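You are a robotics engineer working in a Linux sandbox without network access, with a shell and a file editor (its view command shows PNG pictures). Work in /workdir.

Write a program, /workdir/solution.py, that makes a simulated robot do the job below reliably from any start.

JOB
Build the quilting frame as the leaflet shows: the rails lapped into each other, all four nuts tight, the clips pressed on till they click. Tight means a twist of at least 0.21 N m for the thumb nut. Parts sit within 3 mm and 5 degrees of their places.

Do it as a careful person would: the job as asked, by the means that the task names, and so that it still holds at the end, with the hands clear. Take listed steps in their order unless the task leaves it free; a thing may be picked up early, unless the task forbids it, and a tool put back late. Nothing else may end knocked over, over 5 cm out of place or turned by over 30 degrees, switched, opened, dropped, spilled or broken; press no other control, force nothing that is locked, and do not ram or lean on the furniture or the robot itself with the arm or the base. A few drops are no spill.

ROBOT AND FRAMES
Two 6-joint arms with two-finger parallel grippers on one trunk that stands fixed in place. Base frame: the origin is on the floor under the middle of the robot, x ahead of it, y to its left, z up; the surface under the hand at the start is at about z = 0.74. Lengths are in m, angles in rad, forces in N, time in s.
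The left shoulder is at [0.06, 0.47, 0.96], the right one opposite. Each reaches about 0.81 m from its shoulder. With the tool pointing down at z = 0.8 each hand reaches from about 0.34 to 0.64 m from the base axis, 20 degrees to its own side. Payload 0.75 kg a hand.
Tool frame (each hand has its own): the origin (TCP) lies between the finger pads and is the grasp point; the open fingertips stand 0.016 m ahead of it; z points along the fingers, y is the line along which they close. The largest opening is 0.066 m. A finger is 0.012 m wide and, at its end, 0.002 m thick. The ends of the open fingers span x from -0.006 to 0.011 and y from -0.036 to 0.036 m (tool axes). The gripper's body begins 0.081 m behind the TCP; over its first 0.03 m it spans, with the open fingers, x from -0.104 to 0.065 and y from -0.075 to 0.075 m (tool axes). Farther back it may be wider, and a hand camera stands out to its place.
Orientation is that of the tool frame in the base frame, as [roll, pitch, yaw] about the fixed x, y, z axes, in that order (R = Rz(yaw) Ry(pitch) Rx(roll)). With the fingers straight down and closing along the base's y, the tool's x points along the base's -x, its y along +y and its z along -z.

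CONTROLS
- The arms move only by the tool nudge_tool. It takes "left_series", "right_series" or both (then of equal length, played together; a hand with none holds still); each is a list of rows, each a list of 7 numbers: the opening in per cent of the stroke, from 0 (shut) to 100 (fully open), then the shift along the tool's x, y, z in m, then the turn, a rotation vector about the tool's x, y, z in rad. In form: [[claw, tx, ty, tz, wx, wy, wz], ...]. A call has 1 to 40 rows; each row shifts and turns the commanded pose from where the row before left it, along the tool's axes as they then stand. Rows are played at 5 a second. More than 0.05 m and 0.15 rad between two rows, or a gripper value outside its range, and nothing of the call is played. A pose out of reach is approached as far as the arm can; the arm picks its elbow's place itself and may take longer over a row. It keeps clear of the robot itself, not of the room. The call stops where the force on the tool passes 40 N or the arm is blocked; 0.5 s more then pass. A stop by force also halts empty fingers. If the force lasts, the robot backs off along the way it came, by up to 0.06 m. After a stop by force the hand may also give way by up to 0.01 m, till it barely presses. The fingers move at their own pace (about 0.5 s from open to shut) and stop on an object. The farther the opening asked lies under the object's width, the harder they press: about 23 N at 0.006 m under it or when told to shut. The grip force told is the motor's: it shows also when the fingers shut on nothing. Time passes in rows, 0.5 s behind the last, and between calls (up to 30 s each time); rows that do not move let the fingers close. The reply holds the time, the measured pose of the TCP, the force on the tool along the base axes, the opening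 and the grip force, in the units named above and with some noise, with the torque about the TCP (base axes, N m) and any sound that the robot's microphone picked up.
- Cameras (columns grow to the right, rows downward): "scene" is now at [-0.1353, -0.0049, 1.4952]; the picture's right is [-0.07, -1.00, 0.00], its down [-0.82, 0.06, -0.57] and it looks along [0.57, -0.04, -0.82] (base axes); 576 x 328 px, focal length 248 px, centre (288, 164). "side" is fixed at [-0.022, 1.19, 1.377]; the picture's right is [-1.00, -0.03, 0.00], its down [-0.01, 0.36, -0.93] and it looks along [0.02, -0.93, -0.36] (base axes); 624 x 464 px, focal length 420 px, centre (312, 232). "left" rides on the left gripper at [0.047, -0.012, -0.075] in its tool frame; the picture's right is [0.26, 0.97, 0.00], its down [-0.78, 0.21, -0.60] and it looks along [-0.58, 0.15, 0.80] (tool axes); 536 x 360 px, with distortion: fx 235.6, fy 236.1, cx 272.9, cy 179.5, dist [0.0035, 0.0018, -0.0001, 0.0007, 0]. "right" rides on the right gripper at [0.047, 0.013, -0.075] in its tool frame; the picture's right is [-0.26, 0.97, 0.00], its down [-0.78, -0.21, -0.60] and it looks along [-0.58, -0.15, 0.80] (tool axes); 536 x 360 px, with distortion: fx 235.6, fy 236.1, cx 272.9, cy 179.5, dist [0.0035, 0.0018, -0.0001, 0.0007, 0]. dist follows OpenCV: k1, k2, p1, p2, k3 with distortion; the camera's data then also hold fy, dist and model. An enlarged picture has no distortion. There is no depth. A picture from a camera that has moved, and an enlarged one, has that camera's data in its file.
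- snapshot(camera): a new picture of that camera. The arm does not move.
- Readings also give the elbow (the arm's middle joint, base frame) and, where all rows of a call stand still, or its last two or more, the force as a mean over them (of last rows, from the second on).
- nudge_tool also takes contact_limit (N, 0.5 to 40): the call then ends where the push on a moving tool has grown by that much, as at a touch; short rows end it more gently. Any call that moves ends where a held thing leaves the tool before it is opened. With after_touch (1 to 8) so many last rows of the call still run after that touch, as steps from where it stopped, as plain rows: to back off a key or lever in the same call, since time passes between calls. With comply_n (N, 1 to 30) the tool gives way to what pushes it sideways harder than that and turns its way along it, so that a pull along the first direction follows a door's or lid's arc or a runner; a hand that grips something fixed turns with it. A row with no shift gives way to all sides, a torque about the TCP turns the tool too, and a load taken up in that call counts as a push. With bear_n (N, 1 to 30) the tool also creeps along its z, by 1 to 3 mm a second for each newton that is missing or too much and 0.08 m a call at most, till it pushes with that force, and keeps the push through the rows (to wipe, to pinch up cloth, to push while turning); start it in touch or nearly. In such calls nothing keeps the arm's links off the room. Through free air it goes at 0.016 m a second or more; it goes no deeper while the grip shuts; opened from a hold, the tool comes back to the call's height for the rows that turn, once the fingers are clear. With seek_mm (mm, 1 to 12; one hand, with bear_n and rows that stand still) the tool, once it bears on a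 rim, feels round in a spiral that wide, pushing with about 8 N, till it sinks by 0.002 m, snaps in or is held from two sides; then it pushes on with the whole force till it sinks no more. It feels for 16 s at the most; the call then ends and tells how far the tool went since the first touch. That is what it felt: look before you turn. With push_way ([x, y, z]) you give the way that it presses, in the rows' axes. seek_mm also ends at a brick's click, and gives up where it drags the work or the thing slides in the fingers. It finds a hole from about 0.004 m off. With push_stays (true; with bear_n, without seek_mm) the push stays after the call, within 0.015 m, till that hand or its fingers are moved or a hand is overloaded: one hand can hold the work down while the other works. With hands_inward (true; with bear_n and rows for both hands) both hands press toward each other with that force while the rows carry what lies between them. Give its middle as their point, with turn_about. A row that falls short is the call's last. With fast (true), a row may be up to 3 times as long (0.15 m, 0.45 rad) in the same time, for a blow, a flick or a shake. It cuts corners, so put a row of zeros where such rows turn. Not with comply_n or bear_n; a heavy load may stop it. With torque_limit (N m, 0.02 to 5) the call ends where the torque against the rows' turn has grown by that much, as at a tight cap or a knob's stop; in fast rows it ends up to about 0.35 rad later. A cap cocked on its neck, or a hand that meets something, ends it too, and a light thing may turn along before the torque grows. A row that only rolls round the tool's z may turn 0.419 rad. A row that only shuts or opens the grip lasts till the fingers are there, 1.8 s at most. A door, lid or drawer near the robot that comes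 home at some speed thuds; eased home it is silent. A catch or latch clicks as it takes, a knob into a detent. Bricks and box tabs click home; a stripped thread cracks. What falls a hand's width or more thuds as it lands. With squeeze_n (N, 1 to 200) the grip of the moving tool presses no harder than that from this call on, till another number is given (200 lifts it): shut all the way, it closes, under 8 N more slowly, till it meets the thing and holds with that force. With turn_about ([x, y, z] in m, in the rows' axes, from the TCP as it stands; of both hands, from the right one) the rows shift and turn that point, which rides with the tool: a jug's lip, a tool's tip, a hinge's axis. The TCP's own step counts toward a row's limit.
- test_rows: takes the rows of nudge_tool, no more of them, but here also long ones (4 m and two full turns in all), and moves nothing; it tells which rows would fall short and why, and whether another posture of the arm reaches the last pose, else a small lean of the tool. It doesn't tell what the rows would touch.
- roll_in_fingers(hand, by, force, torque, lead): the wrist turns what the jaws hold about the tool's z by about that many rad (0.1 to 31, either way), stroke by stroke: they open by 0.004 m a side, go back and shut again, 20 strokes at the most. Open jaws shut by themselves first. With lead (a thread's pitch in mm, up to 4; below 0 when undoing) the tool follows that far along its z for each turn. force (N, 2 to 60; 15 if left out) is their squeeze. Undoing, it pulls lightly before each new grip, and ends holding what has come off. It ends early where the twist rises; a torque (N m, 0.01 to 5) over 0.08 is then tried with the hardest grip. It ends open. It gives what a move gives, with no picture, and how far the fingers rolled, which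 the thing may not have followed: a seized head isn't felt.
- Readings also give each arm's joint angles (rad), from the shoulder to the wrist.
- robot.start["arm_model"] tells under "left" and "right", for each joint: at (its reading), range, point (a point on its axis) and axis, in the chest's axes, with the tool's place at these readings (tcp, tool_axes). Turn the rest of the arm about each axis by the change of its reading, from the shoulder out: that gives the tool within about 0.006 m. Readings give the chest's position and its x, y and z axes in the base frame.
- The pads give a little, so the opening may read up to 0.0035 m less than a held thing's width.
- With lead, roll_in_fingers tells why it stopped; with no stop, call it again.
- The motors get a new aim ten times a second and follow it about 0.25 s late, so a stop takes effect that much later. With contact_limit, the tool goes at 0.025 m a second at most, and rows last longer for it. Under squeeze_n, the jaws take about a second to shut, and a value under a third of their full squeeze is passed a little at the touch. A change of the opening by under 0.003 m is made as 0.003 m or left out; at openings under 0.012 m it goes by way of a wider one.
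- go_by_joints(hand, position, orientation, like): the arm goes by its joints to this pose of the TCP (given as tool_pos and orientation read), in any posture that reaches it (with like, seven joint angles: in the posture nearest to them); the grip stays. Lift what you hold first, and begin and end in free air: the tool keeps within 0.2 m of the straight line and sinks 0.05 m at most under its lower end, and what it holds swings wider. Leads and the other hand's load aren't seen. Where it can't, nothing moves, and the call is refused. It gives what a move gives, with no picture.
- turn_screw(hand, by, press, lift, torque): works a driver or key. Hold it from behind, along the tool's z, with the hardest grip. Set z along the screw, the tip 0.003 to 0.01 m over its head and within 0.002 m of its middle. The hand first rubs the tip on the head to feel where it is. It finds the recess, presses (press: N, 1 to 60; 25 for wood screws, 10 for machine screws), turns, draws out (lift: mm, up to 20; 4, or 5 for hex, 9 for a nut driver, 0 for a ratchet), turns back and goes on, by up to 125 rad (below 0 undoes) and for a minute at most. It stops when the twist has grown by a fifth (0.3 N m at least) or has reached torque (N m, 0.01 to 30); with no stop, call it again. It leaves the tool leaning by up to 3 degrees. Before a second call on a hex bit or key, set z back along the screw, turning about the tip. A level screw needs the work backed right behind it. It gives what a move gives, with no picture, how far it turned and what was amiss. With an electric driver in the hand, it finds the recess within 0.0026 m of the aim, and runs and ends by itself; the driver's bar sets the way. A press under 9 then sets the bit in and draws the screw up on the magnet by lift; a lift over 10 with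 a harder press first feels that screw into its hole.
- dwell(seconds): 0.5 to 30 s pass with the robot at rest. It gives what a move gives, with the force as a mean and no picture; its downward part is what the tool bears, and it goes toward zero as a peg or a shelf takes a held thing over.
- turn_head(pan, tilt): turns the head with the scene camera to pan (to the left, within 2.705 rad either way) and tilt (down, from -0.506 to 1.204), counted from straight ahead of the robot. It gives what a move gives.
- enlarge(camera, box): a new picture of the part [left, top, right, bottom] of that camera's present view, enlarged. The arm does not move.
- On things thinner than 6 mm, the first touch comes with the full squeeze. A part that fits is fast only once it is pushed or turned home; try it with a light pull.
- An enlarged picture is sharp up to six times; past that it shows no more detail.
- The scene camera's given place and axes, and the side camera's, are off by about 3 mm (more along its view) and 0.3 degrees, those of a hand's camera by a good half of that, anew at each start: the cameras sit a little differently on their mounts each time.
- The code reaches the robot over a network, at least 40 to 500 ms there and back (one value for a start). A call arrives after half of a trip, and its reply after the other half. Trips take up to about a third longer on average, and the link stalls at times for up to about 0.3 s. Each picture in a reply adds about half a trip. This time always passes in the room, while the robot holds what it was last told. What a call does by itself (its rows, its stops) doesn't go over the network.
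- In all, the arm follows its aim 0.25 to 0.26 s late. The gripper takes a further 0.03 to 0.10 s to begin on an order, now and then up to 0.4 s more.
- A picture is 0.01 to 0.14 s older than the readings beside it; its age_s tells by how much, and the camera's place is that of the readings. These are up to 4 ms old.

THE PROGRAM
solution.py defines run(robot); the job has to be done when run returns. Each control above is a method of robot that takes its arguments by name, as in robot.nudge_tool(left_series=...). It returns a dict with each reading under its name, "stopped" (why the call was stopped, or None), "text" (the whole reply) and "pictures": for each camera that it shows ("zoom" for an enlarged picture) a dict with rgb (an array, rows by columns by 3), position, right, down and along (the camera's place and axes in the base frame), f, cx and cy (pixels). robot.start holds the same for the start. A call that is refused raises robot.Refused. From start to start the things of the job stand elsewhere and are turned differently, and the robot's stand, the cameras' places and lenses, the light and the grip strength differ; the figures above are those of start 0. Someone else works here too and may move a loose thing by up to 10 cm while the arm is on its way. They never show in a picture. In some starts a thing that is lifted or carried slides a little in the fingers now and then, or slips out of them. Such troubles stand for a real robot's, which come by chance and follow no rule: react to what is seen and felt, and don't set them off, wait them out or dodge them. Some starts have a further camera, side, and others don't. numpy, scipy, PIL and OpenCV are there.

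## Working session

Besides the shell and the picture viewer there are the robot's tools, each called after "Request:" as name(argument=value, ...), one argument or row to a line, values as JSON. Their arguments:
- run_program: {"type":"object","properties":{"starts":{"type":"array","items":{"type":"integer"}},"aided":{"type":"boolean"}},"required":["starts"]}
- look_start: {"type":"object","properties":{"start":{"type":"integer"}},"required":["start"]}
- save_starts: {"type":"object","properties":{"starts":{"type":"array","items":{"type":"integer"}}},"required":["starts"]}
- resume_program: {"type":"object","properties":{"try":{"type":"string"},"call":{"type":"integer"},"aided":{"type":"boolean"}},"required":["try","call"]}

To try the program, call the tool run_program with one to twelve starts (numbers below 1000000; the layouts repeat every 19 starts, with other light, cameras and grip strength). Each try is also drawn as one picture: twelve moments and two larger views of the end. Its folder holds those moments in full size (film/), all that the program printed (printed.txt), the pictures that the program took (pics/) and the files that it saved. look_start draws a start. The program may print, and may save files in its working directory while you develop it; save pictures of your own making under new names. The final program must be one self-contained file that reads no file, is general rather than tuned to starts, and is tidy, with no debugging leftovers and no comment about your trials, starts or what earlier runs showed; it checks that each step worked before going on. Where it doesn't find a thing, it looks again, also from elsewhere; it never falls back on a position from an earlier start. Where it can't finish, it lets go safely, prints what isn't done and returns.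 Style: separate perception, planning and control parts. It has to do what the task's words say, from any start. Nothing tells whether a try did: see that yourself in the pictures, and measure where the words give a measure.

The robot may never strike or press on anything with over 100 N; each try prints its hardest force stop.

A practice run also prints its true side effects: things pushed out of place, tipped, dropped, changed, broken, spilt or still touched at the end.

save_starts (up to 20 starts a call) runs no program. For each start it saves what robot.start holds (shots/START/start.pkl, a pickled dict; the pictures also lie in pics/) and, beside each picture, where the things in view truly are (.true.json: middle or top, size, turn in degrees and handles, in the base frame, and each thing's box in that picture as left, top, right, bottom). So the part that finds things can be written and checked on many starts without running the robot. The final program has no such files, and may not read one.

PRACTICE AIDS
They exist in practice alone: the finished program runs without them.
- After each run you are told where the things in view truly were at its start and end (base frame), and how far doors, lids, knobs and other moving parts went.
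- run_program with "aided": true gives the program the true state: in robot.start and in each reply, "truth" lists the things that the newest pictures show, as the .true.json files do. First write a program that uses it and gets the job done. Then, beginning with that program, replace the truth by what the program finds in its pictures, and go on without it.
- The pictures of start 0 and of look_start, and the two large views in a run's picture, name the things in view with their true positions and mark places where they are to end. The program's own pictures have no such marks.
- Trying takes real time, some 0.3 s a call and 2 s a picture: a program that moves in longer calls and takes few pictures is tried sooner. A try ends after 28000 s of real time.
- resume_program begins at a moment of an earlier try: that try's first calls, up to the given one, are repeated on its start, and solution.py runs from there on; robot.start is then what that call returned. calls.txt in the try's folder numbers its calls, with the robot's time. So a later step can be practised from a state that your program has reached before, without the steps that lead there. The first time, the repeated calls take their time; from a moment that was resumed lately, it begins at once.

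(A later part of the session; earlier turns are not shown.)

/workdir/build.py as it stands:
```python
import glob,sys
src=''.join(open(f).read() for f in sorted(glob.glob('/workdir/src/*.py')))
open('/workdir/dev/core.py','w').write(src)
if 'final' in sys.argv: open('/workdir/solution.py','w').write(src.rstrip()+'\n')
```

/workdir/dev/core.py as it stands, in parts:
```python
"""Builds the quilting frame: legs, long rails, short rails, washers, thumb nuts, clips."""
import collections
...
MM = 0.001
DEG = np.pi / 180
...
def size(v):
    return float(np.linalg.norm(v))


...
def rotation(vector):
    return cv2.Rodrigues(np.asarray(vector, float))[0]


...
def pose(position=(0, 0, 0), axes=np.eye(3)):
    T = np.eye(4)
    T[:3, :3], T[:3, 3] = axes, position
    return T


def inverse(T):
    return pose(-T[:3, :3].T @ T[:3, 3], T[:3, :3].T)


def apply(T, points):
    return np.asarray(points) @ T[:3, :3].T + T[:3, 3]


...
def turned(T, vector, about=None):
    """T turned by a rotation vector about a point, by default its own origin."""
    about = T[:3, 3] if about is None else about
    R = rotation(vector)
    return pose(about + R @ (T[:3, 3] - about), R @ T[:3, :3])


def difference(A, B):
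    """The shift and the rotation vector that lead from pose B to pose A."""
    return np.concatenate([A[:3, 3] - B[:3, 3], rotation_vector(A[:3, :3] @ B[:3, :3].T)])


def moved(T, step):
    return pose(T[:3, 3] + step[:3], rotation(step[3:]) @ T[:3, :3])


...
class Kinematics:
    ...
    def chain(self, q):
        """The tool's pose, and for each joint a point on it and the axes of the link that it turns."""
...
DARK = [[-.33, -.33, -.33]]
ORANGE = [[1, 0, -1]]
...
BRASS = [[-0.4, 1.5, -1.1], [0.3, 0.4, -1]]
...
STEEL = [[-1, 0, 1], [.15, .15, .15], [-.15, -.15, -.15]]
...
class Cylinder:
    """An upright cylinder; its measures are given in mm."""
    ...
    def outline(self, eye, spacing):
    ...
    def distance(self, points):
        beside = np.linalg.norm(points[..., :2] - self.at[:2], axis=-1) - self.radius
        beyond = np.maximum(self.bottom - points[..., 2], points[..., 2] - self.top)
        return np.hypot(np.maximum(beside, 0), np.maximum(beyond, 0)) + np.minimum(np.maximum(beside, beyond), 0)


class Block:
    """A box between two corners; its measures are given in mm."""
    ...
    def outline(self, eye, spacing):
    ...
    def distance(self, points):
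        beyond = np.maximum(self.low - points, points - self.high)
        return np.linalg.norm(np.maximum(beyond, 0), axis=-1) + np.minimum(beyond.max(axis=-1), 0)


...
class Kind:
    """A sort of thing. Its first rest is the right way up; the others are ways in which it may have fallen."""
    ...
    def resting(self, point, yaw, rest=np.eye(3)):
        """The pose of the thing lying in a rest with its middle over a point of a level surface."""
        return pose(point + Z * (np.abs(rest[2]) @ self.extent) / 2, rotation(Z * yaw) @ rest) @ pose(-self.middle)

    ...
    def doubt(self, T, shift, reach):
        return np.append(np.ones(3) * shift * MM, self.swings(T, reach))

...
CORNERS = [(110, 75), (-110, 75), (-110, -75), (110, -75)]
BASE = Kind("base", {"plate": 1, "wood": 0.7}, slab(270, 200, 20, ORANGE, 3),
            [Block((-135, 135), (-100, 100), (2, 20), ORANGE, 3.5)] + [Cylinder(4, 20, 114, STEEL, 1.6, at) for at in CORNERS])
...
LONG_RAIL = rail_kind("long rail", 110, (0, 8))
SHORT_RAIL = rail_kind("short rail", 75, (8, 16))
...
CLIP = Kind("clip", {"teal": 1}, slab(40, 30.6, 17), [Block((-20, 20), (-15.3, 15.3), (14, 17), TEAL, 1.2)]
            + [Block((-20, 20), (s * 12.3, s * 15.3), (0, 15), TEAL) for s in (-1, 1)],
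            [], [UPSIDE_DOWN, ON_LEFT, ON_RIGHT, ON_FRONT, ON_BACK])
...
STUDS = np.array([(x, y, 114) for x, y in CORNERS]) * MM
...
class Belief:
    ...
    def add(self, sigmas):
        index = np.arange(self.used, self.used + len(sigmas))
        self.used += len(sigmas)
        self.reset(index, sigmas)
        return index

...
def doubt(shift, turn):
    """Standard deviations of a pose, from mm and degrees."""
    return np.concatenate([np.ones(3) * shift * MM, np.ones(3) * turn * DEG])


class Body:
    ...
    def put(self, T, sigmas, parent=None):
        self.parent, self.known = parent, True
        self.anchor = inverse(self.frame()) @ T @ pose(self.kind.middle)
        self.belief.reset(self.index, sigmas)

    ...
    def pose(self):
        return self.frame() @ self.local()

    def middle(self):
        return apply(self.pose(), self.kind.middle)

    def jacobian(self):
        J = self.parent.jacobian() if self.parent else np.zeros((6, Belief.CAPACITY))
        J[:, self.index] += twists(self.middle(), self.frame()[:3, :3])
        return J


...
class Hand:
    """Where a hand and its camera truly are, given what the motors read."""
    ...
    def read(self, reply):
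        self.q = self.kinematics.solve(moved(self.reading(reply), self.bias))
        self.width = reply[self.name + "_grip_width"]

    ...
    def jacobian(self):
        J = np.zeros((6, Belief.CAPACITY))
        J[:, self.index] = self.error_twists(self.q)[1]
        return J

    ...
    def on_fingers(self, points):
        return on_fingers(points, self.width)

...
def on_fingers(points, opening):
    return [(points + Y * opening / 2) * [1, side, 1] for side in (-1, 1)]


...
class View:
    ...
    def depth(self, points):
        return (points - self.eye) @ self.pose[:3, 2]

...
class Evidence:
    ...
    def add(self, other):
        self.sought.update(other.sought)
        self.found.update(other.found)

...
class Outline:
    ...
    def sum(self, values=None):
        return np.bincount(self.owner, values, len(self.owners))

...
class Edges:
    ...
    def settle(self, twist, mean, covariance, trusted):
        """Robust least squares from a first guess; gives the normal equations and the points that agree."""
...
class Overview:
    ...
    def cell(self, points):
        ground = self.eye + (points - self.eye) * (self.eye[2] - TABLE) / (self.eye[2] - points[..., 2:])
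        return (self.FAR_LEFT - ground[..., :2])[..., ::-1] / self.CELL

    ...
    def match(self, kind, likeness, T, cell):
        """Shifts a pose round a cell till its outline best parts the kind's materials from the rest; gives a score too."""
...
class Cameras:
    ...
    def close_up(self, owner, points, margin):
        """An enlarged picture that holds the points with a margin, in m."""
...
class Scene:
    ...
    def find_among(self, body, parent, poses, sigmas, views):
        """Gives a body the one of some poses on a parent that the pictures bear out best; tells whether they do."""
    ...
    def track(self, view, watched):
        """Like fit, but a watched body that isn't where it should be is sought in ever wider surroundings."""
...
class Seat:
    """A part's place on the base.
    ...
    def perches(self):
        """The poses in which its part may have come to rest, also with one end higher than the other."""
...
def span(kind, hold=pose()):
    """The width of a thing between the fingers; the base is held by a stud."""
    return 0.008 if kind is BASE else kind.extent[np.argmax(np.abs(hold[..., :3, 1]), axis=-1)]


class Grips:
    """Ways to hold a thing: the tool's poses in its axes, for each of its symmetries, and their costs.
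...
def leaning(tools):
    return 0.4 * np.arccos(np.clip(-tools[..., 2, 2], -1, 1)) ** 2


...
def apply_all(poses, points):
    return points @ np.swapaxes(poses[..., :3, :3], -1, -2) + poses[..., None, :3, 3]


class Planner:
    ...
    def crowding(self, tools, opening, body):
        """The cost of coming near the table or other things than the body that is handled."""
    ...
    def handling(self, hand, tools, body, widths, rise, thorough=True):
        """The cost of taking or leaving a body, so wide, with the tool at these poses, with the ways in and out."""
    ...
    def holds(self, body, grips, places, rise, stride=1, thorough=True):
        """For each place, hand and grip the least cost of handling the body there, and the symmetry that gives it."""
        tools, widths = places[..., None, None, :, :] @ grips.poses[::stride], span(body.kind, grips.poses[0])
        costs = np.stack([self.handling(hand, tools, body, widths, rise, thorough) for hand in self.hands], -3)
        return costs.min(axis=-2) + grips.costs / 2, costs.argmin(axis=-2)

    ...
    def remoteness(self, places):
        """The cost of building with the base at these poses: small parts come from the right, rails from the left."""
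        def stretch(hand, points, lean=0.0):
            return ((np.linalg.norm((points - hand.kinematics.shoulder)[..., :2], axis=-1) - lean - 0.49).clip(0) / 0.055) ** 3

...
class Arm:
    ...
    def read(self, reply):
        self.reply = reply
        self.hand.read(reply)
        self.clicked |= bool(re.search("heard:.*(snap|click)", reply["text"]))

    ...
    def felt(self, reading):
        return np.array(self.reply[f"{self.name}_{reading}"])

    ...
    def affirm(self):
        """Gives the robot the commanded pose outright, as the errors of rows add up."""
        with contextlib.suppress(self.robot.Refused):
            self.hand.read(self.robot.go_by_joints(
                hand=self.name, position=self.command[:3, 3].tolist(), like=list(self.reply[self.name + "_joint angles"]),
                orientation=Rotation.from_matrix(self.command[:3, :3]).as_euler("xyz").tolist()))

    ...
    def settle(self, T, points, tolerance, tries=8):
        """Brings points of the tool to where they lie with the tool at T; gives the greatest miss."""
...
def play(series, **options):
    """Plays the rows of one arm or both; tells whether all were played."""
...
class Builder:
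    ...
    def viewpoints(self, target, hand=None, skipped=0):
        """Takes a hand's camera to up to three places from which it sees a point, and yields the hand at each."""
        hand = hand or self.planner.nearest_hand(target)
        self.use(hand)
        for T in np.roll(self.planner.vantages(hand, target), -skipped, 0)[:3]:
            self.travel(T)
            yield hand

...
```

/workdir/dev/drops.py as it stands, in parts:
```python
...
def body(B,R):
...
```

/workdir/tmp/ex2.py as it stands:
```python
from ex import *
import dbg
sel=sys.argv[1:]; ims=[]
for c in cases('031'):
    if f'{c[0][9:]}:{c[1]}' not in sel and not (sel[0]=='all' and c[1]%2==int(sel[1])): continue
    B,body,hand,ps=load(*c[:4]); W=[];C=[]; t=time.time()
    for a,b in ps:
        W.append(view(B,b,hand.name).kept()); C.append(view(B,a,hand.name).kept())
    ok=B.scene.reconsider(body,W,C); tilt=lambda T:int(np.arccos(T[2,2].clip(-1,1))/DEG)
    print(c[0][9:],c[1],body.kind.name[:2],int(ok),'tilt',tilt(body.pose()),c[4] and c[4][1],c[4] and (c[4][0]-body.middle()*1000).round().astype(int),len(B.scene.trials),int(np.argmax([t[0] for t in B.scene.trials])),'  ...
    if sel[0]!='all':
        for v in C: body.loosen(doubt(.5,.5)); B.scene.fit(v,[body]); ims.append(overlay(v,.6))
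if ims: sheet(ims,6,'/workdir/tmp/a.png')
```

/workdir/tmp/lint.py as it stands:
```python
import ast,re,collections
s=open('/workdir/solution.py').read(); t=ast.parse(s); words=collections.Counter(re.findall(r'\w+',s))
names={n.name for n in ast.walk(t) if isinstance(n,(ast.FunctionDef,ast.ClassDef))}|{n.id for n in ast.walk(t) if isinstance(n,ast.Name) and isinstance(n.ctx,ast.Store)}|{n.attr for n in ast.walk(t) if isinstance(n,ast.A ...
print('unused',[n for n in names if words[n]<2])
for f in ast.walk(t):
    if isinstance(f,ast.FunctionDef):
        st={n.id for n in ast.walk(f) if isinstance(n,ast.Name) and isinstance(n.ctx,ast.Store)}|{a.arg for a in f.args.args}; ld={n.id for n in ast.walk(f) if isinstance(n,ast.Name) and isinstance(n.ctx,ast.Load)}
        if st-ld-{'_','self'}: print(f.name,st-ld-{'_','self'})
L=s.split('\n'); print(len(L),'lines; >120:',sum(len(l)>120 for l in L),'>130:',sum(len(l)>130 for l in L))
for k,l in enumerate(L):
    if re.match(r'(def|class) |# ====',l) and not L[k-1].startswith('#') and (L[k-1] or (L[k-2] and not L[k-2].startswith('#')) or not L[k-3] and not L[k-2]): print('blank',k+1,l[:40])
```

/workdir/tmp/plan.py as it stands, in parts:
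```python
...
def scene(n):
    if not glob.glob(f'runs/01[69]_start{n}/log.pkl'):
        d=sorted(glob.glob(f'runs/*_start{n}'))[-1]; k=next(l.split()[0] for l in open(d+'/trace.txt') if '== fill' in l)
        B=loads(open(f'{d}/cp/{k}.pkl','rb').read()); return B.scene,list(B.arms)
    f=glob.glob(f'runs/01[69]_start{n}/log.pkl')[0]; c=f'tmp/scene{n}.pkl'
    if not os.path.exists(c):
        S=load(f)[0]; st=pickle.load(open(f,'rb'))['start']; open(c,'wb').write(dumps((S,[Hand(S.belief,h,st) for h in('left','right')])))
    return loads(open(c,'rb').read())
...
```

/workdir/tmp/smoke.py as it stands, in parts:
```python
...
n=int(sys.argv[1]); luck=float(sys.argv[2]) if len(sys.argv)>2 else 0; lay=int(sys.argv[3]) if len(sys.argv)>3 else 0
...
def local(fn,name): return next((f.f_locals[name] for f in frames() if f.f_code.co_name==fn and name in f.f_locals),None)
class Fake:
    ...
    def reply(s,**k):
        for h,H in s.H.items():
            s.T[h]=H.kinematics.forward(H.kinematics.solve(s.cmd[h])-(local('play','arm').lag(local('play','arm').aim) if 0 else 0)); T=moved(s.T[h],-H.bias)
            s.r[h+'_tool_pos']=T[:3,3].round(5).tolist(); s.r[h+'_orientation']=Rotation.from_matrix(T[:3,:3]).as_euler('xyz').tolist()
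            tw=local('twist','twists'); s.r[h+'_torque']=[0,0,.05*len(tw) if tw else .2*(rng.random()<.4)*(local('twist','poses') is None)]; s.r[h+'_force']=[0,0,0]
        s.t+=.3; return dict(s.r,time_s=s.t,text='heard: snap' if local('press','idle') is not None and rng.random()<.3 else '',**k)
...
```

```bash
cd /workdir; cat > tmp/e7.txt <<'EOF'
@10:38
        rows = (c * ct, c * st, -s), (-st, ct, 0 * c), (s * ct, s * st, c)
        forearm = np.stack([np.stack(row, -1) for row in rows], -2)
@20:190
            [Block((-135, 135), (-100, 100), (2, 20), ORANGE, 3.5)]
            + [Cylinder(4, 20, 114, STEEL, 1.6, at) for at in CORNERS])
@20:196
NUT = Kind("thumb nut", {"brass": 1}, Cylinder(13.7, 0, 16, BRASS),
           [Cylinder(13.6, 5, 16, BRASS, 1.2), Cylinder(8.3, 0, 5, BRASS, 0.3)],
@30:146
        axes = Rotation.from_euler("xyz", reply[self.name + "_orientation"]).as_matrix()
        return pose(reply[self.name + "_tool_pos"], axes)
@30:285
                border = 2 + 0.002 * self.focal[0] / max(0.09, self.depth(corners).min())
                cv2.polylines(mask, [hull], True, 0, int(border))
@35:49
        self.local, self.tones = self.local[chosen], self.tones[chosen]
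        self.owner, self.bevel = self.owner[chosen], self.bevel[chosen]
@35:61
        """The covariance of what only seems so in one picture: swollen outlines, and a load's misjudged distance."""
@35:125
        prominence = np.sqrt(fall / (ndimage.maximum_filter1d(fall, 25) + 1e-6))
        self.strength = fall ** 2 / (fall ** 2 + 0.045 ** 2) * prominence
@35:183
        A = np.vstack([np.pad(owner.jacobian() - view.jacobian, [(0, 1), (0, 0)]) for owner in outline.owners])
@38:58
        cells = self.cell(points[points[:, 2] < self.eye[2] - 0.02])
        cv2.fillConvexPoly(mask, cv2.convexHull(cells.round().astype(np.int32)), 1)
@38:81
        """Shifts a pose round a cell till its outline best parts the kind's materials from the rest, and scores it."""
@38:87
            cells = self.cell(apply(T, points + offset * normals)) - cell + half
            columns, rows = cells.round().astype(int).clip(0, 2 * half).T
@38:91
        shifts = np.add(cell, reach) - self.cell(apply(T, points))
        cv2.fillConvexPoly(covering, cv2.convexHull(shifts.astype(np.int32)), 1)
@38:104
            matches = [self.match(kind, likeness, kind.resting(foot, yaw, rest), cell) for yaw in yaws]
            poses.append(max(matches, key=first))
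@42:14
        return [body for body in [self.base, *self.parts]
                if body.known and (self.base.known or body.parent is not self.base)]
@42:32
        """The height of the table, a tray, the base plate or a further thing under each point or near it."""
@42:144
        """Finds from several sides in which rest a loose body lies, or how it leans; tells whether it shows at all."""
@42:164
        """Fits one body to pictures whose places aren't quite known; gives the share found of its outline."""
@50:10
    Its gates are the heights above it at which the part has to fit over something.
@50:11
    Put on loosely, the part stays `rise` above it; it is pressed on with up to `push` newtons.
@50:36
            [Seat(CLIP, (x, y, 82), (14,), yaw, rise=3, push=30)
             for x, y, yaw in ((0, 75, 0), (0, -75, 0), (110, 0, 90), (-110, 0, 90))]]
@50:67
         SHORT_RAIL: Grips(SHORT_RAIL.symmetries, [((x, 0, 9.5), 6.5, (x / 36) ** 2, Y) for x in range(-36, 37, 18)]),
@50:66
         LONG_RAIL: Grips(LONG_RAIL.symmetries, [((x, 0, 9.5), 6.5, (x / 50) ** 2, Y) for x in range(-50, 51, 25)]),
@50:90
    return Hand.HOUSING + [Block(xs, side * np.add(ys, opening / 2 / MM), zs, DARK)
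                           for xs, ys, zs in finger for side in (-1, 1)]
@50:98
    sections = [tip + share * (neck - tip) for share in (0, 0.1, 0.25, 0.42, 0.6, 0.8, 1)] + [root]
    points = on_fingers(np.vstack(sections), opening)
@50:100
        counts = 2 + ((block.high - block.low) / (0.022, 0.022, 1)).astype(int)
        lines = map(np.linspace, block.low, block.high, counts)
@50:150
        shafts = np.vstack(np.linspace(STUDS, STUDS - Z * 0.08, 8))
        studs = apply_all(np.linalg.inv(tools) @ self.scene.base.pose(), shafts)
@50:167
            upward = [self.crowding(pose(Z * lift) @ tools[chosen], opening, body).clip(0, 8) for lift in (0.025, 0.05)]
@50:183
        costs = [self.holds(body, grips, places[k:k + 30], 0, grips.stride, thorough=False)[0]
                 for k in range(0, len(places), 30)]
@50:208
        grid = np.meshgrid(steps * STUDS[0, 0] / 4, steps * STUDS[0, 1] / 3, 0)
        spots = apply(base, np.stack(grid, -1).reshape(-1, 3))
@50:230
        attitudes = [(R, 0) for R in kind.rests]
        attitudes += [(rotation(side * lean * DEG), 1) for lean in leans for side in (-1, 1)]
@50:270
        """Finds the cheapest chain of up to three places that ends at a goal; each is checked only when chosen."""
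@50:276
                by_hold = (costs + onward[-1][:, None]).min(axis=0)
                onward.append(fees + np.where(goals, 0, (costs + by_hold).min(axis=1)))
@50:318
            reach = np.linalg.norm((points - hand.kinematics.shoulder)[..., :2], axis=-1)
            return ((reach - lean - 0.49).clip(0) / 0.055) ** 3
@50:323
            [np.minimum(stretch(hand, middles + lean * ways), stretch(hand, middles - lean * ways))
             for lean in (0.11, 0.15)]
@50:329
        """A place in better reach to which the base can be slid, turned but little from how it first stood; or None."""
@50:343
        costs = self.remoteness(ends) + np.sum((overhang / 0.018) ** 3, axis=1)
        costs += 8 * np.linalg.norm(steps * [1, 1, 0.2], axis=1)
@50:366
            costs = sum(self.handling(hand, tools, base, span(BASE), 0.07) + self.crowding(tools, 0.05, None)
@50:367
                        + leaning(tools) for tools in (base.pose() @ holds, goal @ holds))
@50:405
        steps = np.linalg.norm(np.diff(postures, axis=0) * [1, 1.2, 0.7, 0.45, 0.45, 0.45], axis=1)
        lengths = np.append(0, np.cumsum(steps))
@60:39
                hand=self.name, position=self.command[:3, 3].tolist(), like=self.felt("joint angles").tolist(),
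@60:56
                row = difference(inverse(self.command) @ between, pose())
                rows.append([100 * self.opening / self.STROKE, *row.tolist()])
@60:103
        down = (-self.hand.pose()[2, :3]).tolist()
        if play({self: self.rows([self.command] * 2)}, bear_n=6, seek_mm=6, push_way=down):
@70:74
        view = self.cameras.close_up(self.cameras.head, apply(self.base.pose(), BASE.corners), 0.03)
        self.scene.track(view, [self.base])
@70:98
            trays = [tray.pose()[:3, 3] for tray in self.scene.trays]
            tray = min(trays, key=lambda p: size(p - hand.kinematics.shoulder))
@70:146
        miss = size(apply(arm.hand.pose(), self.PADS) - apply(T, self.PADS))
        if miss > 0.006 or arm.settle(T, self.PADS, MM, 3) > 0.003:
@70:190
        """Finds the load anew, as it may slide or swing in the fingers; tells whether it is held much as it was."""
@70:216
            shares = np.linspace(0, 1 + 0.003 / max(0.05, size(way[:3])), 30)[1:]
            places = [moved(start, share * way) for share in shares]
@70:219
            a, b = [apply(start @ grips[arm], self.PADS) for arm in holds]
            c, d = [apply(arm.hand.pose(), self.PADS) for arm in holds]
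@70:335
        elsewhere = self.viewpoints(apply(self.base.pose() @ seat.place, kind.middle))
        hands = itertools.chain([self.arm.hand] if self.arm else [], elsewhere)
@70:340
            sigmas = kind.doubt(seat.place, 0.8 * reach, reach)
            if self.scene.find_among(body, self.base, seat.perches(), sigmas, views):
@70:374
        on_stud = pose([*seat.place[:2, 3], nut.local()[2, 3]])
        nut.put(self.base.pose() @ on_stud, doubt([0.3, 0.3, 0.6], 0.1), self.base)
@70:410
        """Turns a loose nut by a stroke, pulling slightly so that the base doesn't wander; tells whether it resists."""
@70:420
        angles = np.arange(3, min(7.5 * (len(arc) - 1), 70), 3) * DEG
        poses = [turned(nut.pose() @ arc[0], -Z * angle, nut.middle()) for angle in angles]
@70:520
        clicks = sum(seat.clicked for seat in seats)
        return f"The frame is built. The nuts took {twists} N m; {clicks} clips were heard to click."
EOF
python3 - <<'EOF'
import glob,re,collections
E=collections.defaultdict(dict)
for m in re.finditer(r'^@(\d+):(\d+)\n(.*?)(?=^@\d|\Z)',open('tmp/e7.txt').read(),re.S|re.M): E[m[1]][int(m[2])]=m[3]
for p,d in E.items():
    f=glob.glob(f'src/{p}_*')[0]; L=open(f).readlines()
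    for k,t in d.items():
        if len(L[k-1])<=121: print('short',p,k,L[k-1].strip()[:70])
        L[k-1]=t
    open(f,'w').write(''.join(L))
open('build.py','w').write('''import glob,sys
src='\\n\\n\\n'.join(open(f).read().strip('\\n') for f in sorted(glob.glob('/workdir/src/*.py')))+'\\n'
open('/workdir/dev/core.py','w').write(src)
if 'final' in sys.argv: open('/workdir/solution.py','w').write(src)
''')
EOF
python3 build.py final; python3 tmp/lint.py; (python3 tmp/smoke.py 0 > tmp/p1.txt 2>&1 & python3 tmp/smoke.py 2 0.03 4 > tmp/p2.txt 2>&1; wait); cat tmp/p1.txt tmp/p2.txt | cut -c1-200 | uniq -c; cd tmp; sed -i 's/,len(B.scene.trials).*,.%.0fs/,'"'"'%.0fs/' ex2.py; python3 ex2.py 4:590
```

```text
short 50 11 It is pressed on with up to `push` newtons.
short 50 66 LONG_RAIL: Grips(LONG_RAIL.symmetries, [((x, 0, 9.5), 6.5, (x / 50) **
short 50 367 for tools in (base.pose() @ holds, goal @ holds))
unused ['run']
2327 lines; >120: 0 >130: 0
      1 The frame is built. The nuts took 0.38, 0.38, 0.38, 0.38 N m; 4 clips were heard to click.
      1 Trying again, as the base isn't seen where it should be.
      1 Trying again, as the long rail isn't seen where it should be.
      1 Trying again, as the short rail isn't seen where it should be.
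      1 Trying again, as the washer isn't seen where it should be.
      2 Trying again, as the thumb nut isn't seen where it should be.
      1 Trying again, as the clip isn't seen where it should be.
      1 Trying again, as the clip has swung in the fingers.
      1 The frame is built. The nuts took 0.38, 0.38, 0.38, 0.38 N m; 4 clips were heard to click.
4 590 th 1 tilt 48 46 [-1 -2  2] 5s
```

```bash
cd /workdir; cp solution.py tmp/solution_v1.py; cp -r src tmp/src_033; df -h /workdir | tail -1; du -sh runs
```

```text
/dev/vda        252G   12G   70G  14% /
8.7G	runs
```

Request:
run_program(
  starts=[190,191,192,193,194,195,197,205,206,207],
)

```text
start 190: the program ran to its end; ended at 2867 s after 2193 calls; force stops 0; side effects: none; picture: runs/033_start190/film.png
truly, at the start (base frame, m): frame base middle [0.5, -0.099, 0.797], turned -17.0 degrees; long rail middle [0.536, 0.098, 0.757], turned 4.0 degrees; short rail middle [0.528, 0.206, 0.757], turned 4.0 degrees; long rail middle [0.532, 0.152, 0.757], turned 4.0 degrees; short rail middle [0.524, 0.26, 0.757], turned 4.0 degrees; turned leg middle [0.594, -0.307, 0.778], turned 92.0 degrees; washer middle [0.462, -0.319, 0.757], turned -90.0 degrees; turned leg middle [0.6, -0.36, 0.778], turned 92.0 degrees; washer middle [0.462, -0.373, 0.757], turned -90.0 degrees; turned leg middle [0.628, -0.423, 0.778], turned 119.0 degrees; washer middle [0.462, -0.427, 0.757], turned -90.0 degrees; turned leg middle [0.587, -0.504, 0.778], turned 117.0 degrees; washer middle [0.462, -0.481, 0.757], turned -90.0 degrees; thumb nut middle [0.517, -0.318, 0.756], turned -76.0 degrees; quilt clip middle [0.369, -0.292, 0.756], turned 112.0 degrees; thumb nut middle [0.537, -0.373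, 0.756], turned -90.0 degrees
truly, at the end (base frame, m): frame base middle [0.424, -0.113, 0.797], turned -9.0 degrees; long rail middle [0.411, -0.187, 0.829], turned -9.0 degrees; short rail middle [0.315, -0.095, 0.829], turned -100.0 degrees; long rail middle [0.436, -0.039, 0.829], turned -9.0 degrees; short rail middle [0.532, -0.131, 0.829], turned -100.0 degrees; turned leg middle [0.52, -0.205, 0.79], turned 100.0 degrees; washer middle [0.545, -0.057, 0.838], turned -136.0 degrees; turned leg middle [0.328, -0.021, 0.79], turned 127.0 degrees; washer middle [0.52, -0.205, 0.838], turned -136.0 degrees; turned leg middle [0.545, -0.057, 0.79], turned 98.0 degrees; washer middle [0.303, -0.169, 0.838], turned -49.0 degrees; turned leg middle [0.304, -0.169, 0.79], turned 164.0 degrees; washer middle [0.327, -0.021, 0.838], turned -101.0 degrees; thumb nut middle [0.328, -0.021, 0.849], turned -38.0 degrees; quilt clip middle [0.532, -0.131, 0.83], turned 80.0 degrees; thumb nut middle [0.303, -0.169, 0.849], turned -60.0 degrees
The frame is built. The nuts took 0.39, 0.36, 0.37, 0.37 N m; 4 clips were heard to click.

start 191: the program ran to its end; ended at 2428 s after 1594 calls; force stops 0; side effects: none; picture: runs/033_start191/film.png
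truly, at the start (base frame, m): frame base middle [0.429, -0.015, 0.797], turned 2.0 degrees; long rail middle [0.42, 0.212, 0.757], turned -1.0 degrees; short rail middle [0.378, 0.32, 0.757], turned 0.0 degrees; long rail middle [0.378, 0.266, 0.757], turned 0.0 degrees; short rail middle [0.318, 0.405, 0.757], turned 162.0 degrees; turned leg middle [0.513, -0.219, 0.778], turned -90.0 degrees; washer middle [0.363, -0.219, 0.757], turned -90.0 degrees; turned leg middle [0.513, -0.273, 0.778], turned -90.0 degrees; washer middle [0.363, -0.273, 0.757], turned -90.0 degrees; turned leg middle [0.513, -0.327, 0.778], turned -90.0 degrees; washer middle [0.363, -0.327, 0.757], turned -90.0 degrees; turned leg middle [0.512, -0.406, 0.778], turned -120.0 degrees; washer middle [0.363, -0.381, 0.757], turned -90.0 degrees; thumb nut middle [0.438, -0.219, 0.756], turned -90.0 degrees; quilt clip middle [0.308, -0.199, 0.756], turned -143.0 degrees; thumb nut middle [0.438, -0.273, 0.756], turned -90.0 degrees
truly, at the end (base frame, m): frame base middle [0.355, -0.019, 0.797], turned -1.0 degrees; long rail middle [0.354, -0.094, 0.829], turned -1.0 degrees; short rail middle [0.245, -0.017, 0.829], turned -91.0 degrees; long rail middle [0.357, 0.056, 0.829], turned -1.0 degrees; short rail middle [0.465, -0.021, 0.829], turned -91.0 degrees; turned leg middle [0.466, 0.054, 0.79], turned -110.0 degrees; turned leg middle [0.463, -0.096, 0.79], turned -74.0 degrees; washer middle [0.247, 0.059, 0.838], turned -123.0 degrees; turned leg middle [0.246, 0.058, 0.79], turned -43.0 degrees; washer middle [0.464, -0.097, 0.838], turned -3.0 degrees; turned leg middle [0.243, -0.092, 0.79], turned -54.0 degrees; washer middle [0.244, -0.092, 0.838], turned -50.0 degrees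; thumb nut middle [0.467, 0.054, 0.849], turned -30.0 degrees; quilt clip middle [0.354, -0.094, 0.831], turned 179.0 degrees; thumb nut middle [0.247, 0.058, 0.849], turned -53.0 degrees; quilt clip middle [0.245, -0.017, 0.83], turned 89.0 degrees
Trying again, as the thumb nut isn't seen where it should be.
The frame is built. The nuts took 0.39, 0.35, 0.40, 0.37 N m; 4 clips were heard to click.

start 192: the program ran to its end; ended at 2938 s after 1886 calls; force stops 0; side effects: none; picture: runs/033_start192/film.png
truly, at the start (base frame, m): frame base middle [0.476, -0.001, 0.797], turned -159.0 degrees; long rail middle [0.447, 0.205, 0.757], turned -1.0 degrees; short rail middle [0.449, 0.313, 0.757], turned -1.0 degrees; long rail middle [0.409, 0.255, 0.757], turned -180.0 degrees; short rail middle [0.449, 0.367, 0.757], turned -1.0 degrees; turned leg middle [0.593, -0.219, 0.778], turned 131.0 degrees; washer middle [0.413, -0.219, 0.757], turned -90.0 degrees; turned leg middle [0.563, -0.273, 0.778], turned -90.0 degrees; washer middle [0.413, -0.273, 0.757], turned -90.0 degrees; turned leg middle [0.563, -0.327, 0.778], turned -90.0 degrees; washer middle [0.413, -0.327, 0.757], turned -90.0 degrees; turned leg middle [0.592, -0.386, 0.778], turned -59.0 degrees; washer middle [0.413, -0.381, 0.757], turned -90.0 degrees; thumb nut middle [0.488, -0.219, 0.756], turned -90.0 degrees; quilt clip middle [0.338, -0.219, 0.756], turned 0.0 degrees; thumb nut middle [0.515, -0.265, 0.756], turned -104.0 degrees
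truly, at the end (base frame, m): frame base middle [0.374, -0.06, 0.797], turned -171.0 degrees; long rail middle [0.363, 0.014, 0.829], turned 9.0 degrees; short rail middle [0.484, -0.043, 0.829], turned 99.0 degrees; long rail middle [0.386, -0.135, 0.829], turned 9.0 degrees; short rail middle [0.266, -0.078, 0.829], turned -81.0 degrees; turned leg middle [0.472, 0.031, 0.79], turned 108.0 degrees; washer middle [0.472, 0.031, 0.838], turned -128.0 degrees; turned leg middle [0.254, -0.003, 0.79], turned -42.0 degrees; washer middle [0.494, -0.118, 0.838], turned -138.0 degrees; turned leg middle [0.495, -0.118, 0.79], turned -70.0 degrees; washer middle [0.277, -0.151, 0.838], turned -53.0 degrees; turned leg middle [0.277, -0.152, 0.79], turned -9.0 degrees; washer middle [0.254, -0.003, 0.838], turned -41.0 degrees; thumb nut middle [0.472, 0.03, 0.849], turned -137.0 degrees; quilt clip middle [0.266, -0.078, 0.83], turned 99.0 degrees; thumb nut middle [0.254, -0.003, 0.849], turned -68.0 degrees
Trying again, as the thumb nut isn't seen from nearby.
Trying again, as the thumb nut has left the fingers.
Trying again, as the clip has swung in the fingers.
Trying again, as the clip isn't seen where it should be.
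The frame is built. The nuts took 0.37, 0.37, 0.35, 0.41 N m; 4 clips were heard to click.

start 193: the program ran to its end; ended at 3271 s after 2132 calls; force stops 0; side effects: none; picture: runs/033_start193/film.png
truly, at the start (base frame, m): frame base middle [0.535, -0.055, 0.797], turned -13.0 degrees; long rail middle [0.505, 0.149, 0.757], turned -11.0 degrees; short rail middle [0.526, 0.255, 0.757], turned -11.0 degrees; long rail middle [0.515, 0.202, 0.757], turned -11.0 degrees; short rail middle [0.459, 0.34, 0.757], turned 167.0 degrees; turned leg middle [0.613, -0.269, 0.778], turned -90.0 degrees; washer middle [0.463, -0.269, 0.757], turned -90.0 degrees; turned leg middle [0.613, -0.323, 0.778], turned -90.0 degrees; washer middle [0.463, -0.323, 0.757], turned -90.0 degrees; turned leg middle [0.631, -0.384, 0.778], turned -63.0 degrees; washer middle [0.463, -0.377, 0.757], turned -90.0 degrees; turned leg middle [0.613, -0.431, 0.778], turned -90.0 degrees; washer middle [0.463, -0.431, 0.757], turned -90.0 degrees; thumb nut middle [0.568, -0.252, 0.756], turned -67.0 degrees; quilt clip middle [0.388, -0.269, 0.756], turned 0.0 degrees; thumb nut middle [0.516, -0.301, 0.756], turned -32.0 degrees
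truly, at the end (base frame, m): frame base middle [0.445, -0.129, 0.797], turned 4.0 degrees; long rail middle [0.44, -0.054, 0.829], turned 4.0 degrees; short rail middle [0.336, -0.136, 0.829], turned -86.0 degrees; long rail middle [0.451, -0.204, 0.829], turned -176.0 degrees; short rail middle [0.555, -0.122, 0.829], turned -86.0 degrees; turned leg middle [0.331, -0.062, 0.79], turned -48.0 degrees; washer middle [0.551, -0.048, 0.838], turned -116.0 degrees; turned leg middle [0.551, -0.048, 0.79], turned -111.0 degrees; washer middle [0.56, -0.198, 0.838], turned -97.0 degrees; turned leg middle [0.34, -0.211, 0.79], turned -2.0 degrees; washer middle [0.341, -0.21, 0.838], turned -34.0 degrees; turned leg middle [0.56, -0.197, 0.79], turned -68.0 degrees; washer middle [0.331, -0.061, 0.838], turned -40.0 degrees; thumb nut middle [0.551, -0.048, 0.849], turned -14.0 degrees; quilt clip middle [0.451, -0.204, 0.831], turned -176.0 degrees; thumb nut middle [0.331, -0.061, 0.849], turned 20.0 degrees
Trying again, as the thumb nut isn't seen where it should be.
Trying again, as the fingers slid off the nut.
Trying again, as the fingers don't get round the nut.
Trying again, as the base isn't seen where it should be.
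The frame is built. The nuts took 0.34, 0.39, 0.35, 0.36 N m; 4 clips were heard to click.

start 194: the program ran to its end; ended at 3803 s after 2974 calls; force stops 0; side effects: none; picture: runs/033_start194/film.png
truly, at the start (base frame, m): frame base middle [0.543, 0.01, 0.797], turned -171.0 degrees; long rail middle [0.555, 0.206, 0.757], turned -12.0 degrees; short rail middle [0.578, 0.312, 0.757], turned -12.0 degrees; long rail middle [0.566, 0.259, 0.757], turned -12.0 degrees; short rail middle [0.589, 0.365, 0.757], turned -12.0 degrees; turned leg middle [0.648, -0.227, 0.778], turned 30.0 degrees; washer middle [0.512, -0.219, 0.757], turned -90.0 degrees; turned leg middle [0.662, -0.273, 0.778], turned -90.0 degrees; washer middle [0.512, -0.273, 0.757], turned -90.0 degrees; turned leg middle [0.632, -0.328, 0.778], turned -44.0 degrees; washer middle [0.512, -0.327, 0.757], turned -90.0 degrees; turned leg middle [0.625, -0.385, 0.778], turned 98.0 degrees; washer middle [0.512, -0.381, 0.757], turned -90.0 degrees; thumb nut middle [0.594, -0.205, 0.756], turned -163.0 degrees; quilt clip middle [0.437, -0.219, 0.756], turned 0.0 degrees; thumb nut middle [0.587, -0.273, 0.756], turned -90.0 degrees
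truly, at the end (base frame, m): frame base middle [0.444, -0.065, 0.796], turned 179.0 degrees; long rail middle [0.445, 0.01, 0.828], turned -2.0 degrees; short rail middle [0.333, -0.063, 0.827], turned -91.0 degrees; long rail middle [0.441, -0.14, 0.828], turned 179.0 degrees; short rail middle [0.553, -0.068, 0.829], turned -91.0 degrees; turned leg middle [0.555, 0.007, 0.79], turned 108.0 degrees; washer middle [0.555, 0.007, 0.838], turned -130.0 degrees; turned leg middle [0.552, -0.142, 0.79], turned -74.0 degrees; washer middle [0.551, -0.143, 0.838], turned -119.0 degrees; turned leg middle [0.333, -0.138, 0.788], turned -17.0 degrees; washer middle [0.335, 0.012, 0.836], turned -55.0 degrees; turned leg middle [0.336, 0.012, 0.788], turned 145.0 degrees; washer middle [0.332, -0.138, 0.836], turned -72.0 degrees; thumb nut middle [0.555, 0.007, 0.849], turned 132.0 degrees; quilt clip middle [0.333, -0.063, 0.828], turned -91.0 degrees; thumb nut middle [0.551, -0.143, 0.849], turned -94.0 degrees
Trying again, as the fingers don't get round the nut.
Trying again, as the clip isn't seen where it should be.
The frame is built. The nuts took 0.40, 0.34, 0.38, 0.34 N m; 4 clips were heard to click.

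start 195: the program ran to its end; ended at 2789 s after 1777 calls; force stops 0; side effects: none; picture: runs/033_start195/film.png
truly, at the start (base frame, m): frame base middle [0.421, -0.102, 0.797], turned -81.0 degrees; long rail middle [0.401, 0.117, 0.757], turned 10.0 degrees; short rail middle [0.383, 0.223, 0.757], turned 10.0 degrees; long rail middle [0.392, 0.17, 0.757], turned 10.0 degrees; short rail middle [0.374, 0.277, 0.757], turned 10.0 degrees; turned leg middle [0.543, -0.32, 0.778], turned -73.0 degrees; washer middle [0.363, -0.319, 0.757], turned -90.0 degrees; turned leg middle [0.513, -0.373, 0.778], turned -90.0 degrees; washer middle [0.363, -0.373, 0.757], turned -90.0 degrees; turned leg middle [0.513, -0.427, 0.778], turned -90.0 degrees; washer middle [0.363, -0.427, 0.757], turned -90.0 degrees; turned leg middle [0.544, -0.476, 0.778], turned 60.0 degrees; washer middle [0.363, -0.481, 0.757], turned -90.0 degrees; thumb nut middle [0.487, -0.311, 0.756], turned -105.0 degrees; quilt clip middle [0.284, -0.306, 0.756], turned 75.0 degrees; thumb nut middle [0.468, -0.364, 0.756], turned 27.0 degrees
truly, at the end (base frame, m): frame base middle [0.417, -0.107, 0.797], turned -83.0 degrees; long rail middle [0.491, -0.097, 0.829], turned -83.0 degrees; short rail middle [0.404, 0.003, 0.829], turned -173.0 degrees; long rail middle [0.343, -0.115, 0.829], turned -83.0 degrees; short rail middle [0.431, -0.215, 0.829], turned -173.0 degrees; turned leg middle [0.478, 0.011, 0.79], turned -87.0 degrees; washer middle [0.478, 0.012, 0.838], turned -134.0 degrees; turned leg middle [0.505, -0.206, 0.79], turned -77.0 degrees; washer middle [0.505, -0.206, 0.838], turned -144.0 degrees; turned leg middle [0.329, -0.007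, 0.79], turned -56.0 degrees; washer middle [0.329, -0.006, 0.838], turned -154.0 degrees; turned leg middle [0.357, -0.225, 0.79], turned 101.0 degrees; washer middle [0.356, -0.225, 0.838], turned -54.0 degrees; thumb nut middle [0.505, -0.207, 0.849], turned -122.0 degrees; quilt clip middle [0.343, -0.115, 0.831], turned 97.0 degrees; thumb nut middle [0.478, 0.012, 0.849], turned 109.0 degrees
The frame is built. The nuts took 0.37, 0.41, 0.39, 0.40 N m; 4 clips were heard to click.

start 197: the program ran to its end; ended at 2669 s after 1638 calls; force stops 0; side effects: none; picture: runs/033_start197/film.png
truly, at the start (base frame, m): frame base middle [0.395, -0.081, 0.797], turned 5.0 degrees; long rail middle [0.407, 0.162, 0.757], turned -9.0 degrees; short rail middle [0.425, 0.268, 0.757], turned -9.0 degrees; long rail middle [0.416, 0.215, 0.757], turned -9.0 degrees; short rail middle [0.433, 0.322, 0.757], turned -9.0 degrees; turned leg middle [0.514, -0.26, 0.778], turned -93.0 degrees; washer middle [0.364, -0.252, 0.757], turned -93.0 degrees; turned leg middle [0.511, -0.314, 0.778], turned -93.0 degrees; washer middle [0.361, -0.305, 0.757], turned -93.0 degrees; turned leg middle [0.535, -0.378, 0.778], turned 49.0 degrees; washer middle [0.358, -0.359, 0.757], turned -93.0 degrees; turned leg middle [0.457, -0.41, 0.778], turned -82.0 degrees; washer middle [0.355, -0.413, 0.757], turned -93.0 degrees; thumb nut middle [0.439, -0.256, 0.756], turned -93.0 degrees; quilt clip middle [0.274, -0.247, 0.756], turned -62.0 degrees; thumb nut middle [0.436, -0.31, 0.756], turned -93.0 degrees
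truly, at the end (base frame, m): frame base middle [0.398, -0.075, 0.797], turned -2.0 degrees; long rail middle [0.401, 0.0, 0.829], turned -2.0 degrees; short rail middle [0.508, -0.078, 0.829], turned -92.0 degrees; long rail middle [0.396, -0.15, 0.829], turned 178.0 degrees; short rail middle [0.289, -0.071, 0.829], turned 88.0 degrees; turned leg middle [0.51, -0.003, 0.79], turned -98.0 degrees; washer middle [0.51, -0.003, 0.838], turned -154.0 degrees; turned leg middle [0.291, 0.003, 0.79], turned -54.0 degrees; washer middle [0.505, -0.153, 0.838], turned -177.0 degrees; turned leg middle [0.286, -0.146, 0.79], turned 87.0 degrees; washer middle [0.291, 0.004, 0.838], turned -54.0 degrees; turned leg middle [0.505, -0.153, 0.79], turned -65.0 degrees; washer middle [0.286, -0.146, 0.838], turned -65.0 degrees; thumb nut middle [0.511, -0.004, 0.849], turned -127.0 degrees; quilt clip middle [0.289, -0.071, 0.83], turned -92.0 degrees; thumb nut middle [0.505, -0.154, 0.849], turned -52.0 degrees
Trying again, as the fingers slid off the nut.
The frame is built. The nuts took 0.36, 0.36, 0.36, 0.37 N m; 4 clips were heard to click.

start 205: the program ran to its end; ended at 2793 s after 2134 calls; force stops 0; side effects: none; picture: runs/033_start205/film.png
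truly, at the start (base frame, m): frame base middle [0.567, -0.118, 0.797], turned -5.0 degrees; long rail middle [0.593, 0.077, 0.757], turned 1.0 degrees; short rail middle [0.632, 0.275, 0.757], turned 108.0 degrees; long rail middle [0.541, 0.148, 0.757], turned 1.0 degrees; short rail middle [0.458, 0.273, 0.757], turned -158.0 degrees; turned leg middle [0.656, -0.303, 0.778], turned -151.0 degrees; turned leg middle [0.646, -0.375, 0.778], turned -9.0 degrees; washer middle [0.512, -0.373, 0.757], turned -90.0 degrees; turned leg middle [0.688, -0.436, 0.778], turned 5.0 degrees; washer middle [0.512, -0.427, 0.757], turned -90.0 degrees; turned leg middle [0.611, -0.488, 0.778], turned 7.0 degrees; washer middle [0.512, -0.481, 0.757], turned -90.0 degrees; thumb nut middle [0.587, -0.319, 0.756], turned -90.0 degrees; quilt clip middle [0.437, -0.319, 0.756], turned 0.0 degrees; thumb nut middle [0.587, -0.373, 0.756], turned -90.0 degrees; quilt clip middle [0.437, -0.373, 0.756], turned 0.0 degrees
truly, at the end (base frame, m): frame base middle [0.442, -0.15, 0.796], turned -2.0 degrees; long rail middle [0.439, -0.225, 0.828], turned 178.0 degrees; short rail middle [0.551, -0.153, 0.829], turned -92.0 degrees; long rail middle [0.445, -0.076, 0.828], turned -2.0 degrees; short rail middle [0.332, -0.147, 0.827], turned 88.0 degrees; turned leg middle [0.335, -0.072, 0.788], turned -127.0 degrees; washer middle [0.553, -0.079, 0.838], turned -119.0 degrees; turned leg middle [0.33, -0.222, 0.788], turned -13.0 degrees; washer middle [0.549, -0.228, 0.838], turned -72.0 degrees; turned leg middle [0.554, -0.079, 0.79], turned 15.0 degrees; washer middle [0.329, -0.221, 0.836], turned -54.0 degrees; turned leg middle [0.55, -0.228, 0.79], turned 37.0 degrees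; washer middle [0.334, -0.072, 0.836], turned -23.0 degrees; thumb nut middle [0.554, -0.079, 0.849], turned -119.0 degrees; quilt clip middle [0.439, -0.225, 0.829], turned -1.0 degrees; thumb nut middle [0.334, -0.072, 0.847], turned -62.0 degrees
Trying again, as the fingers slid off the nut.
Trying again, as the fingers slid off the nut.
Trying again, as the fingers slid off the nut.
The frame is built. The nuts took 0.34, 0.36, 0.37, 0.34 N m; 4 clips were heard to click.

start 206: the program ran to its end; ended at 2829 s after 1899 calls; force stops 0; side effects: none; picture: runs/033_start206/film.png
truly, at the start (base frame, m): frame base middle [0.491, 0.046, 0.797], turned 17.0 degrees; long rail middle [0.538, 0.234, 0.757], turned -3.0 degrees; short rail middle [0.542, 0.342, 0.757], turned -3.0 degrees; long rail middle [0.54, 0.288, 0.757], turned -3.0 degrees; short rail middle [0.477, 0.404, 0.757], turned 173.0 degrees; turned leg middle [0.591, -0.149, 0.778], turned -7.0 degrees; washer middle [0.462, -0.169, 0.757], turned -90.0 degrees; turned leg middle [0.612, -0.223, 0.778], turned -90.0 degrees; washer middle [0.462, -0.223, 0.757], turned -90.0 degrees; turned leg middle [0.636, -0.299, 0.778], turned -81.0 degrees; washer middle [0.462, -0.277, 0.757], turned -90.0 degrees; turned leg middle [0.591, -0.334, 0.778], turned -105.0 degrees; washer middle [0.462, -0.331, 0.757], turned -90.0 degrees; thumb nut middle [0.542, -0.157, 0.756], turned -170.0 degrees; quilt clip middle [0.365, -0.165, 0.756], turned 146.0 degrees; thumb nut middle [0.537, -0.223, 0.756], turned -90.0 degrees
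truly, at the end (base frame, m): frame base middle [0.402, -0.02, 0.797], turned 4.0 degrees; long rail middle [0.397, 0.055, 0.829], turned 5.0 degrees; short rail middle [0.293, -0.029, 0.829], turned -86.0 degrees; long rail middle [0.408, -0.095, 0.829], turned -176.0 degrees; short rail middle [0.512, -0.012, 0.829], turned -86.0 degrees; turned leg middle [0.518, -0.086, 0.79], turned 5.0 degrees; washer middle [0.517, -0.087, 0.838], turned -125.0 degrees; turned leg middle [0.299, -0.103, 0.79], turned -27.0 degrees; turned leg middle [0.287, 0.046, 0.79], turned -48.0 degrees; washer middle [0.288, 0.046, 0.838], turned -40.0 degrees; turned leg middle [0.506, 0.063, 0.79], turned -131.0 degrees; washer middle [0.299, -0.103, 0.838], turned -58.0 degrees; thumb nut middle [0.507, 0.063, 0.849], turned 168.0 degrees; quilt clip middle [0.397, 0.055, 0.831], turned 4.0 degrees; thumb nut middle [0.518, -0.087, 0.849], turned -75.0 degrees; quilt clip middle [0.293, -0.029, 0.83], turned 94.0 degrees
The frame is built. The nuts took 0.34, 0.37, 0.35, 0.34 N m; 4 clips were heard to click.

start 207: the program ran to its end; ended at 2978 s after 2359 calls; force stops 0; side effects: none; picture: runs/033_start207/film.png
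truly, at the start (base frame, m): frame base middle [0.466, -0.075, 0.797], turned -169.0 degrees; long rail middle [0.435, 0.162, 0.757], turned 6.0 degrees; short rail middle [0.424, 0.27, 0.757], turned 6.0 degrees; long rail middle [0.429, 0.216, 0.757], turned 6.0 degrees; short rail middle [0.364, 0.319, 0.757], turned -166.0 degrees; turned leg middle [0.563, -0.269, 0.778], turned -90.0 degrees; washer middle [0.413, -0.269, 0.757], turned -90.0 degrees; turned leg middle [0.543, -0.312, 0.778], turned -69.0 degrees; washer middle [0.413, -0.323, 0.757], turned -90.0 degrees; turned leg middle [0.54, -0.369, 0.778], turned -61.0 degrees; washer middle [0.413, -0.377, 0.757], turned -90.0 degrees; turned leg middle [0.563, -0.431, 0.778], turned -90.0 degrees; washer middle [0.413, -0.431, 0.757], turned -90.0 degrees; thumb nut middle [0.488, -0.269, 0.756], turned -90.0 degrees; quilt clip middle [0.338, -0.269, 0.756], turned 0.0 degrees; thumb nut middle [0.488, -0.323, 0.756], turned -90.0 degrees
truly, at the end (base frame, m): frame base middle [0.368, -0.09, 0.797], turned 179.0 degrees; long rail middle [0.369, -0.015, 0.829], turned -1.0 degrees; short rail middle [0.257, -0.089, 0.829], turned 89.0 degrees; long rail middle [0.366, -0.165, 0.829], turned 179.0 degrees; short rail middle [0.478, -0.092, 0.829], turned -91.0 degrees; turned leg middle [0.478, -0.017, 0.79], turned -106.0 degrees; washer middle [0.478, -0.017, 0.838], turned -121.0 degrees; turned leg middle [0.476, -0.166, 0.79], turned -49.0 degrees; washer middle [0.476, -0.167, 0.838], turned -143.0 degrees; turned leg middle [0.258, -0.013, 0.79], turned -1.0 degrees; washer middle [0.257, -0.164, 0.838], turned -52.0 degrees; turned leg middle [0.256, -0.164, 0.79], turned -53.0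 degrees; washer middle [0.259, -0.014, 0.838], turned -31.0 degrees; thumb nut middle [0.479, -0.017, 0.849], turned -119.0 degrees; quilt clip middle [0.257, -0.089, 0.83], turned 89.0 degrees; thumb nut middle [0.476, -0.167, 0.849], turned -9.0 degrees
The frame is built. The nuts took 0.36, 0.37, 0.39, 0.35 N m; 4 clips were heard to click.
```

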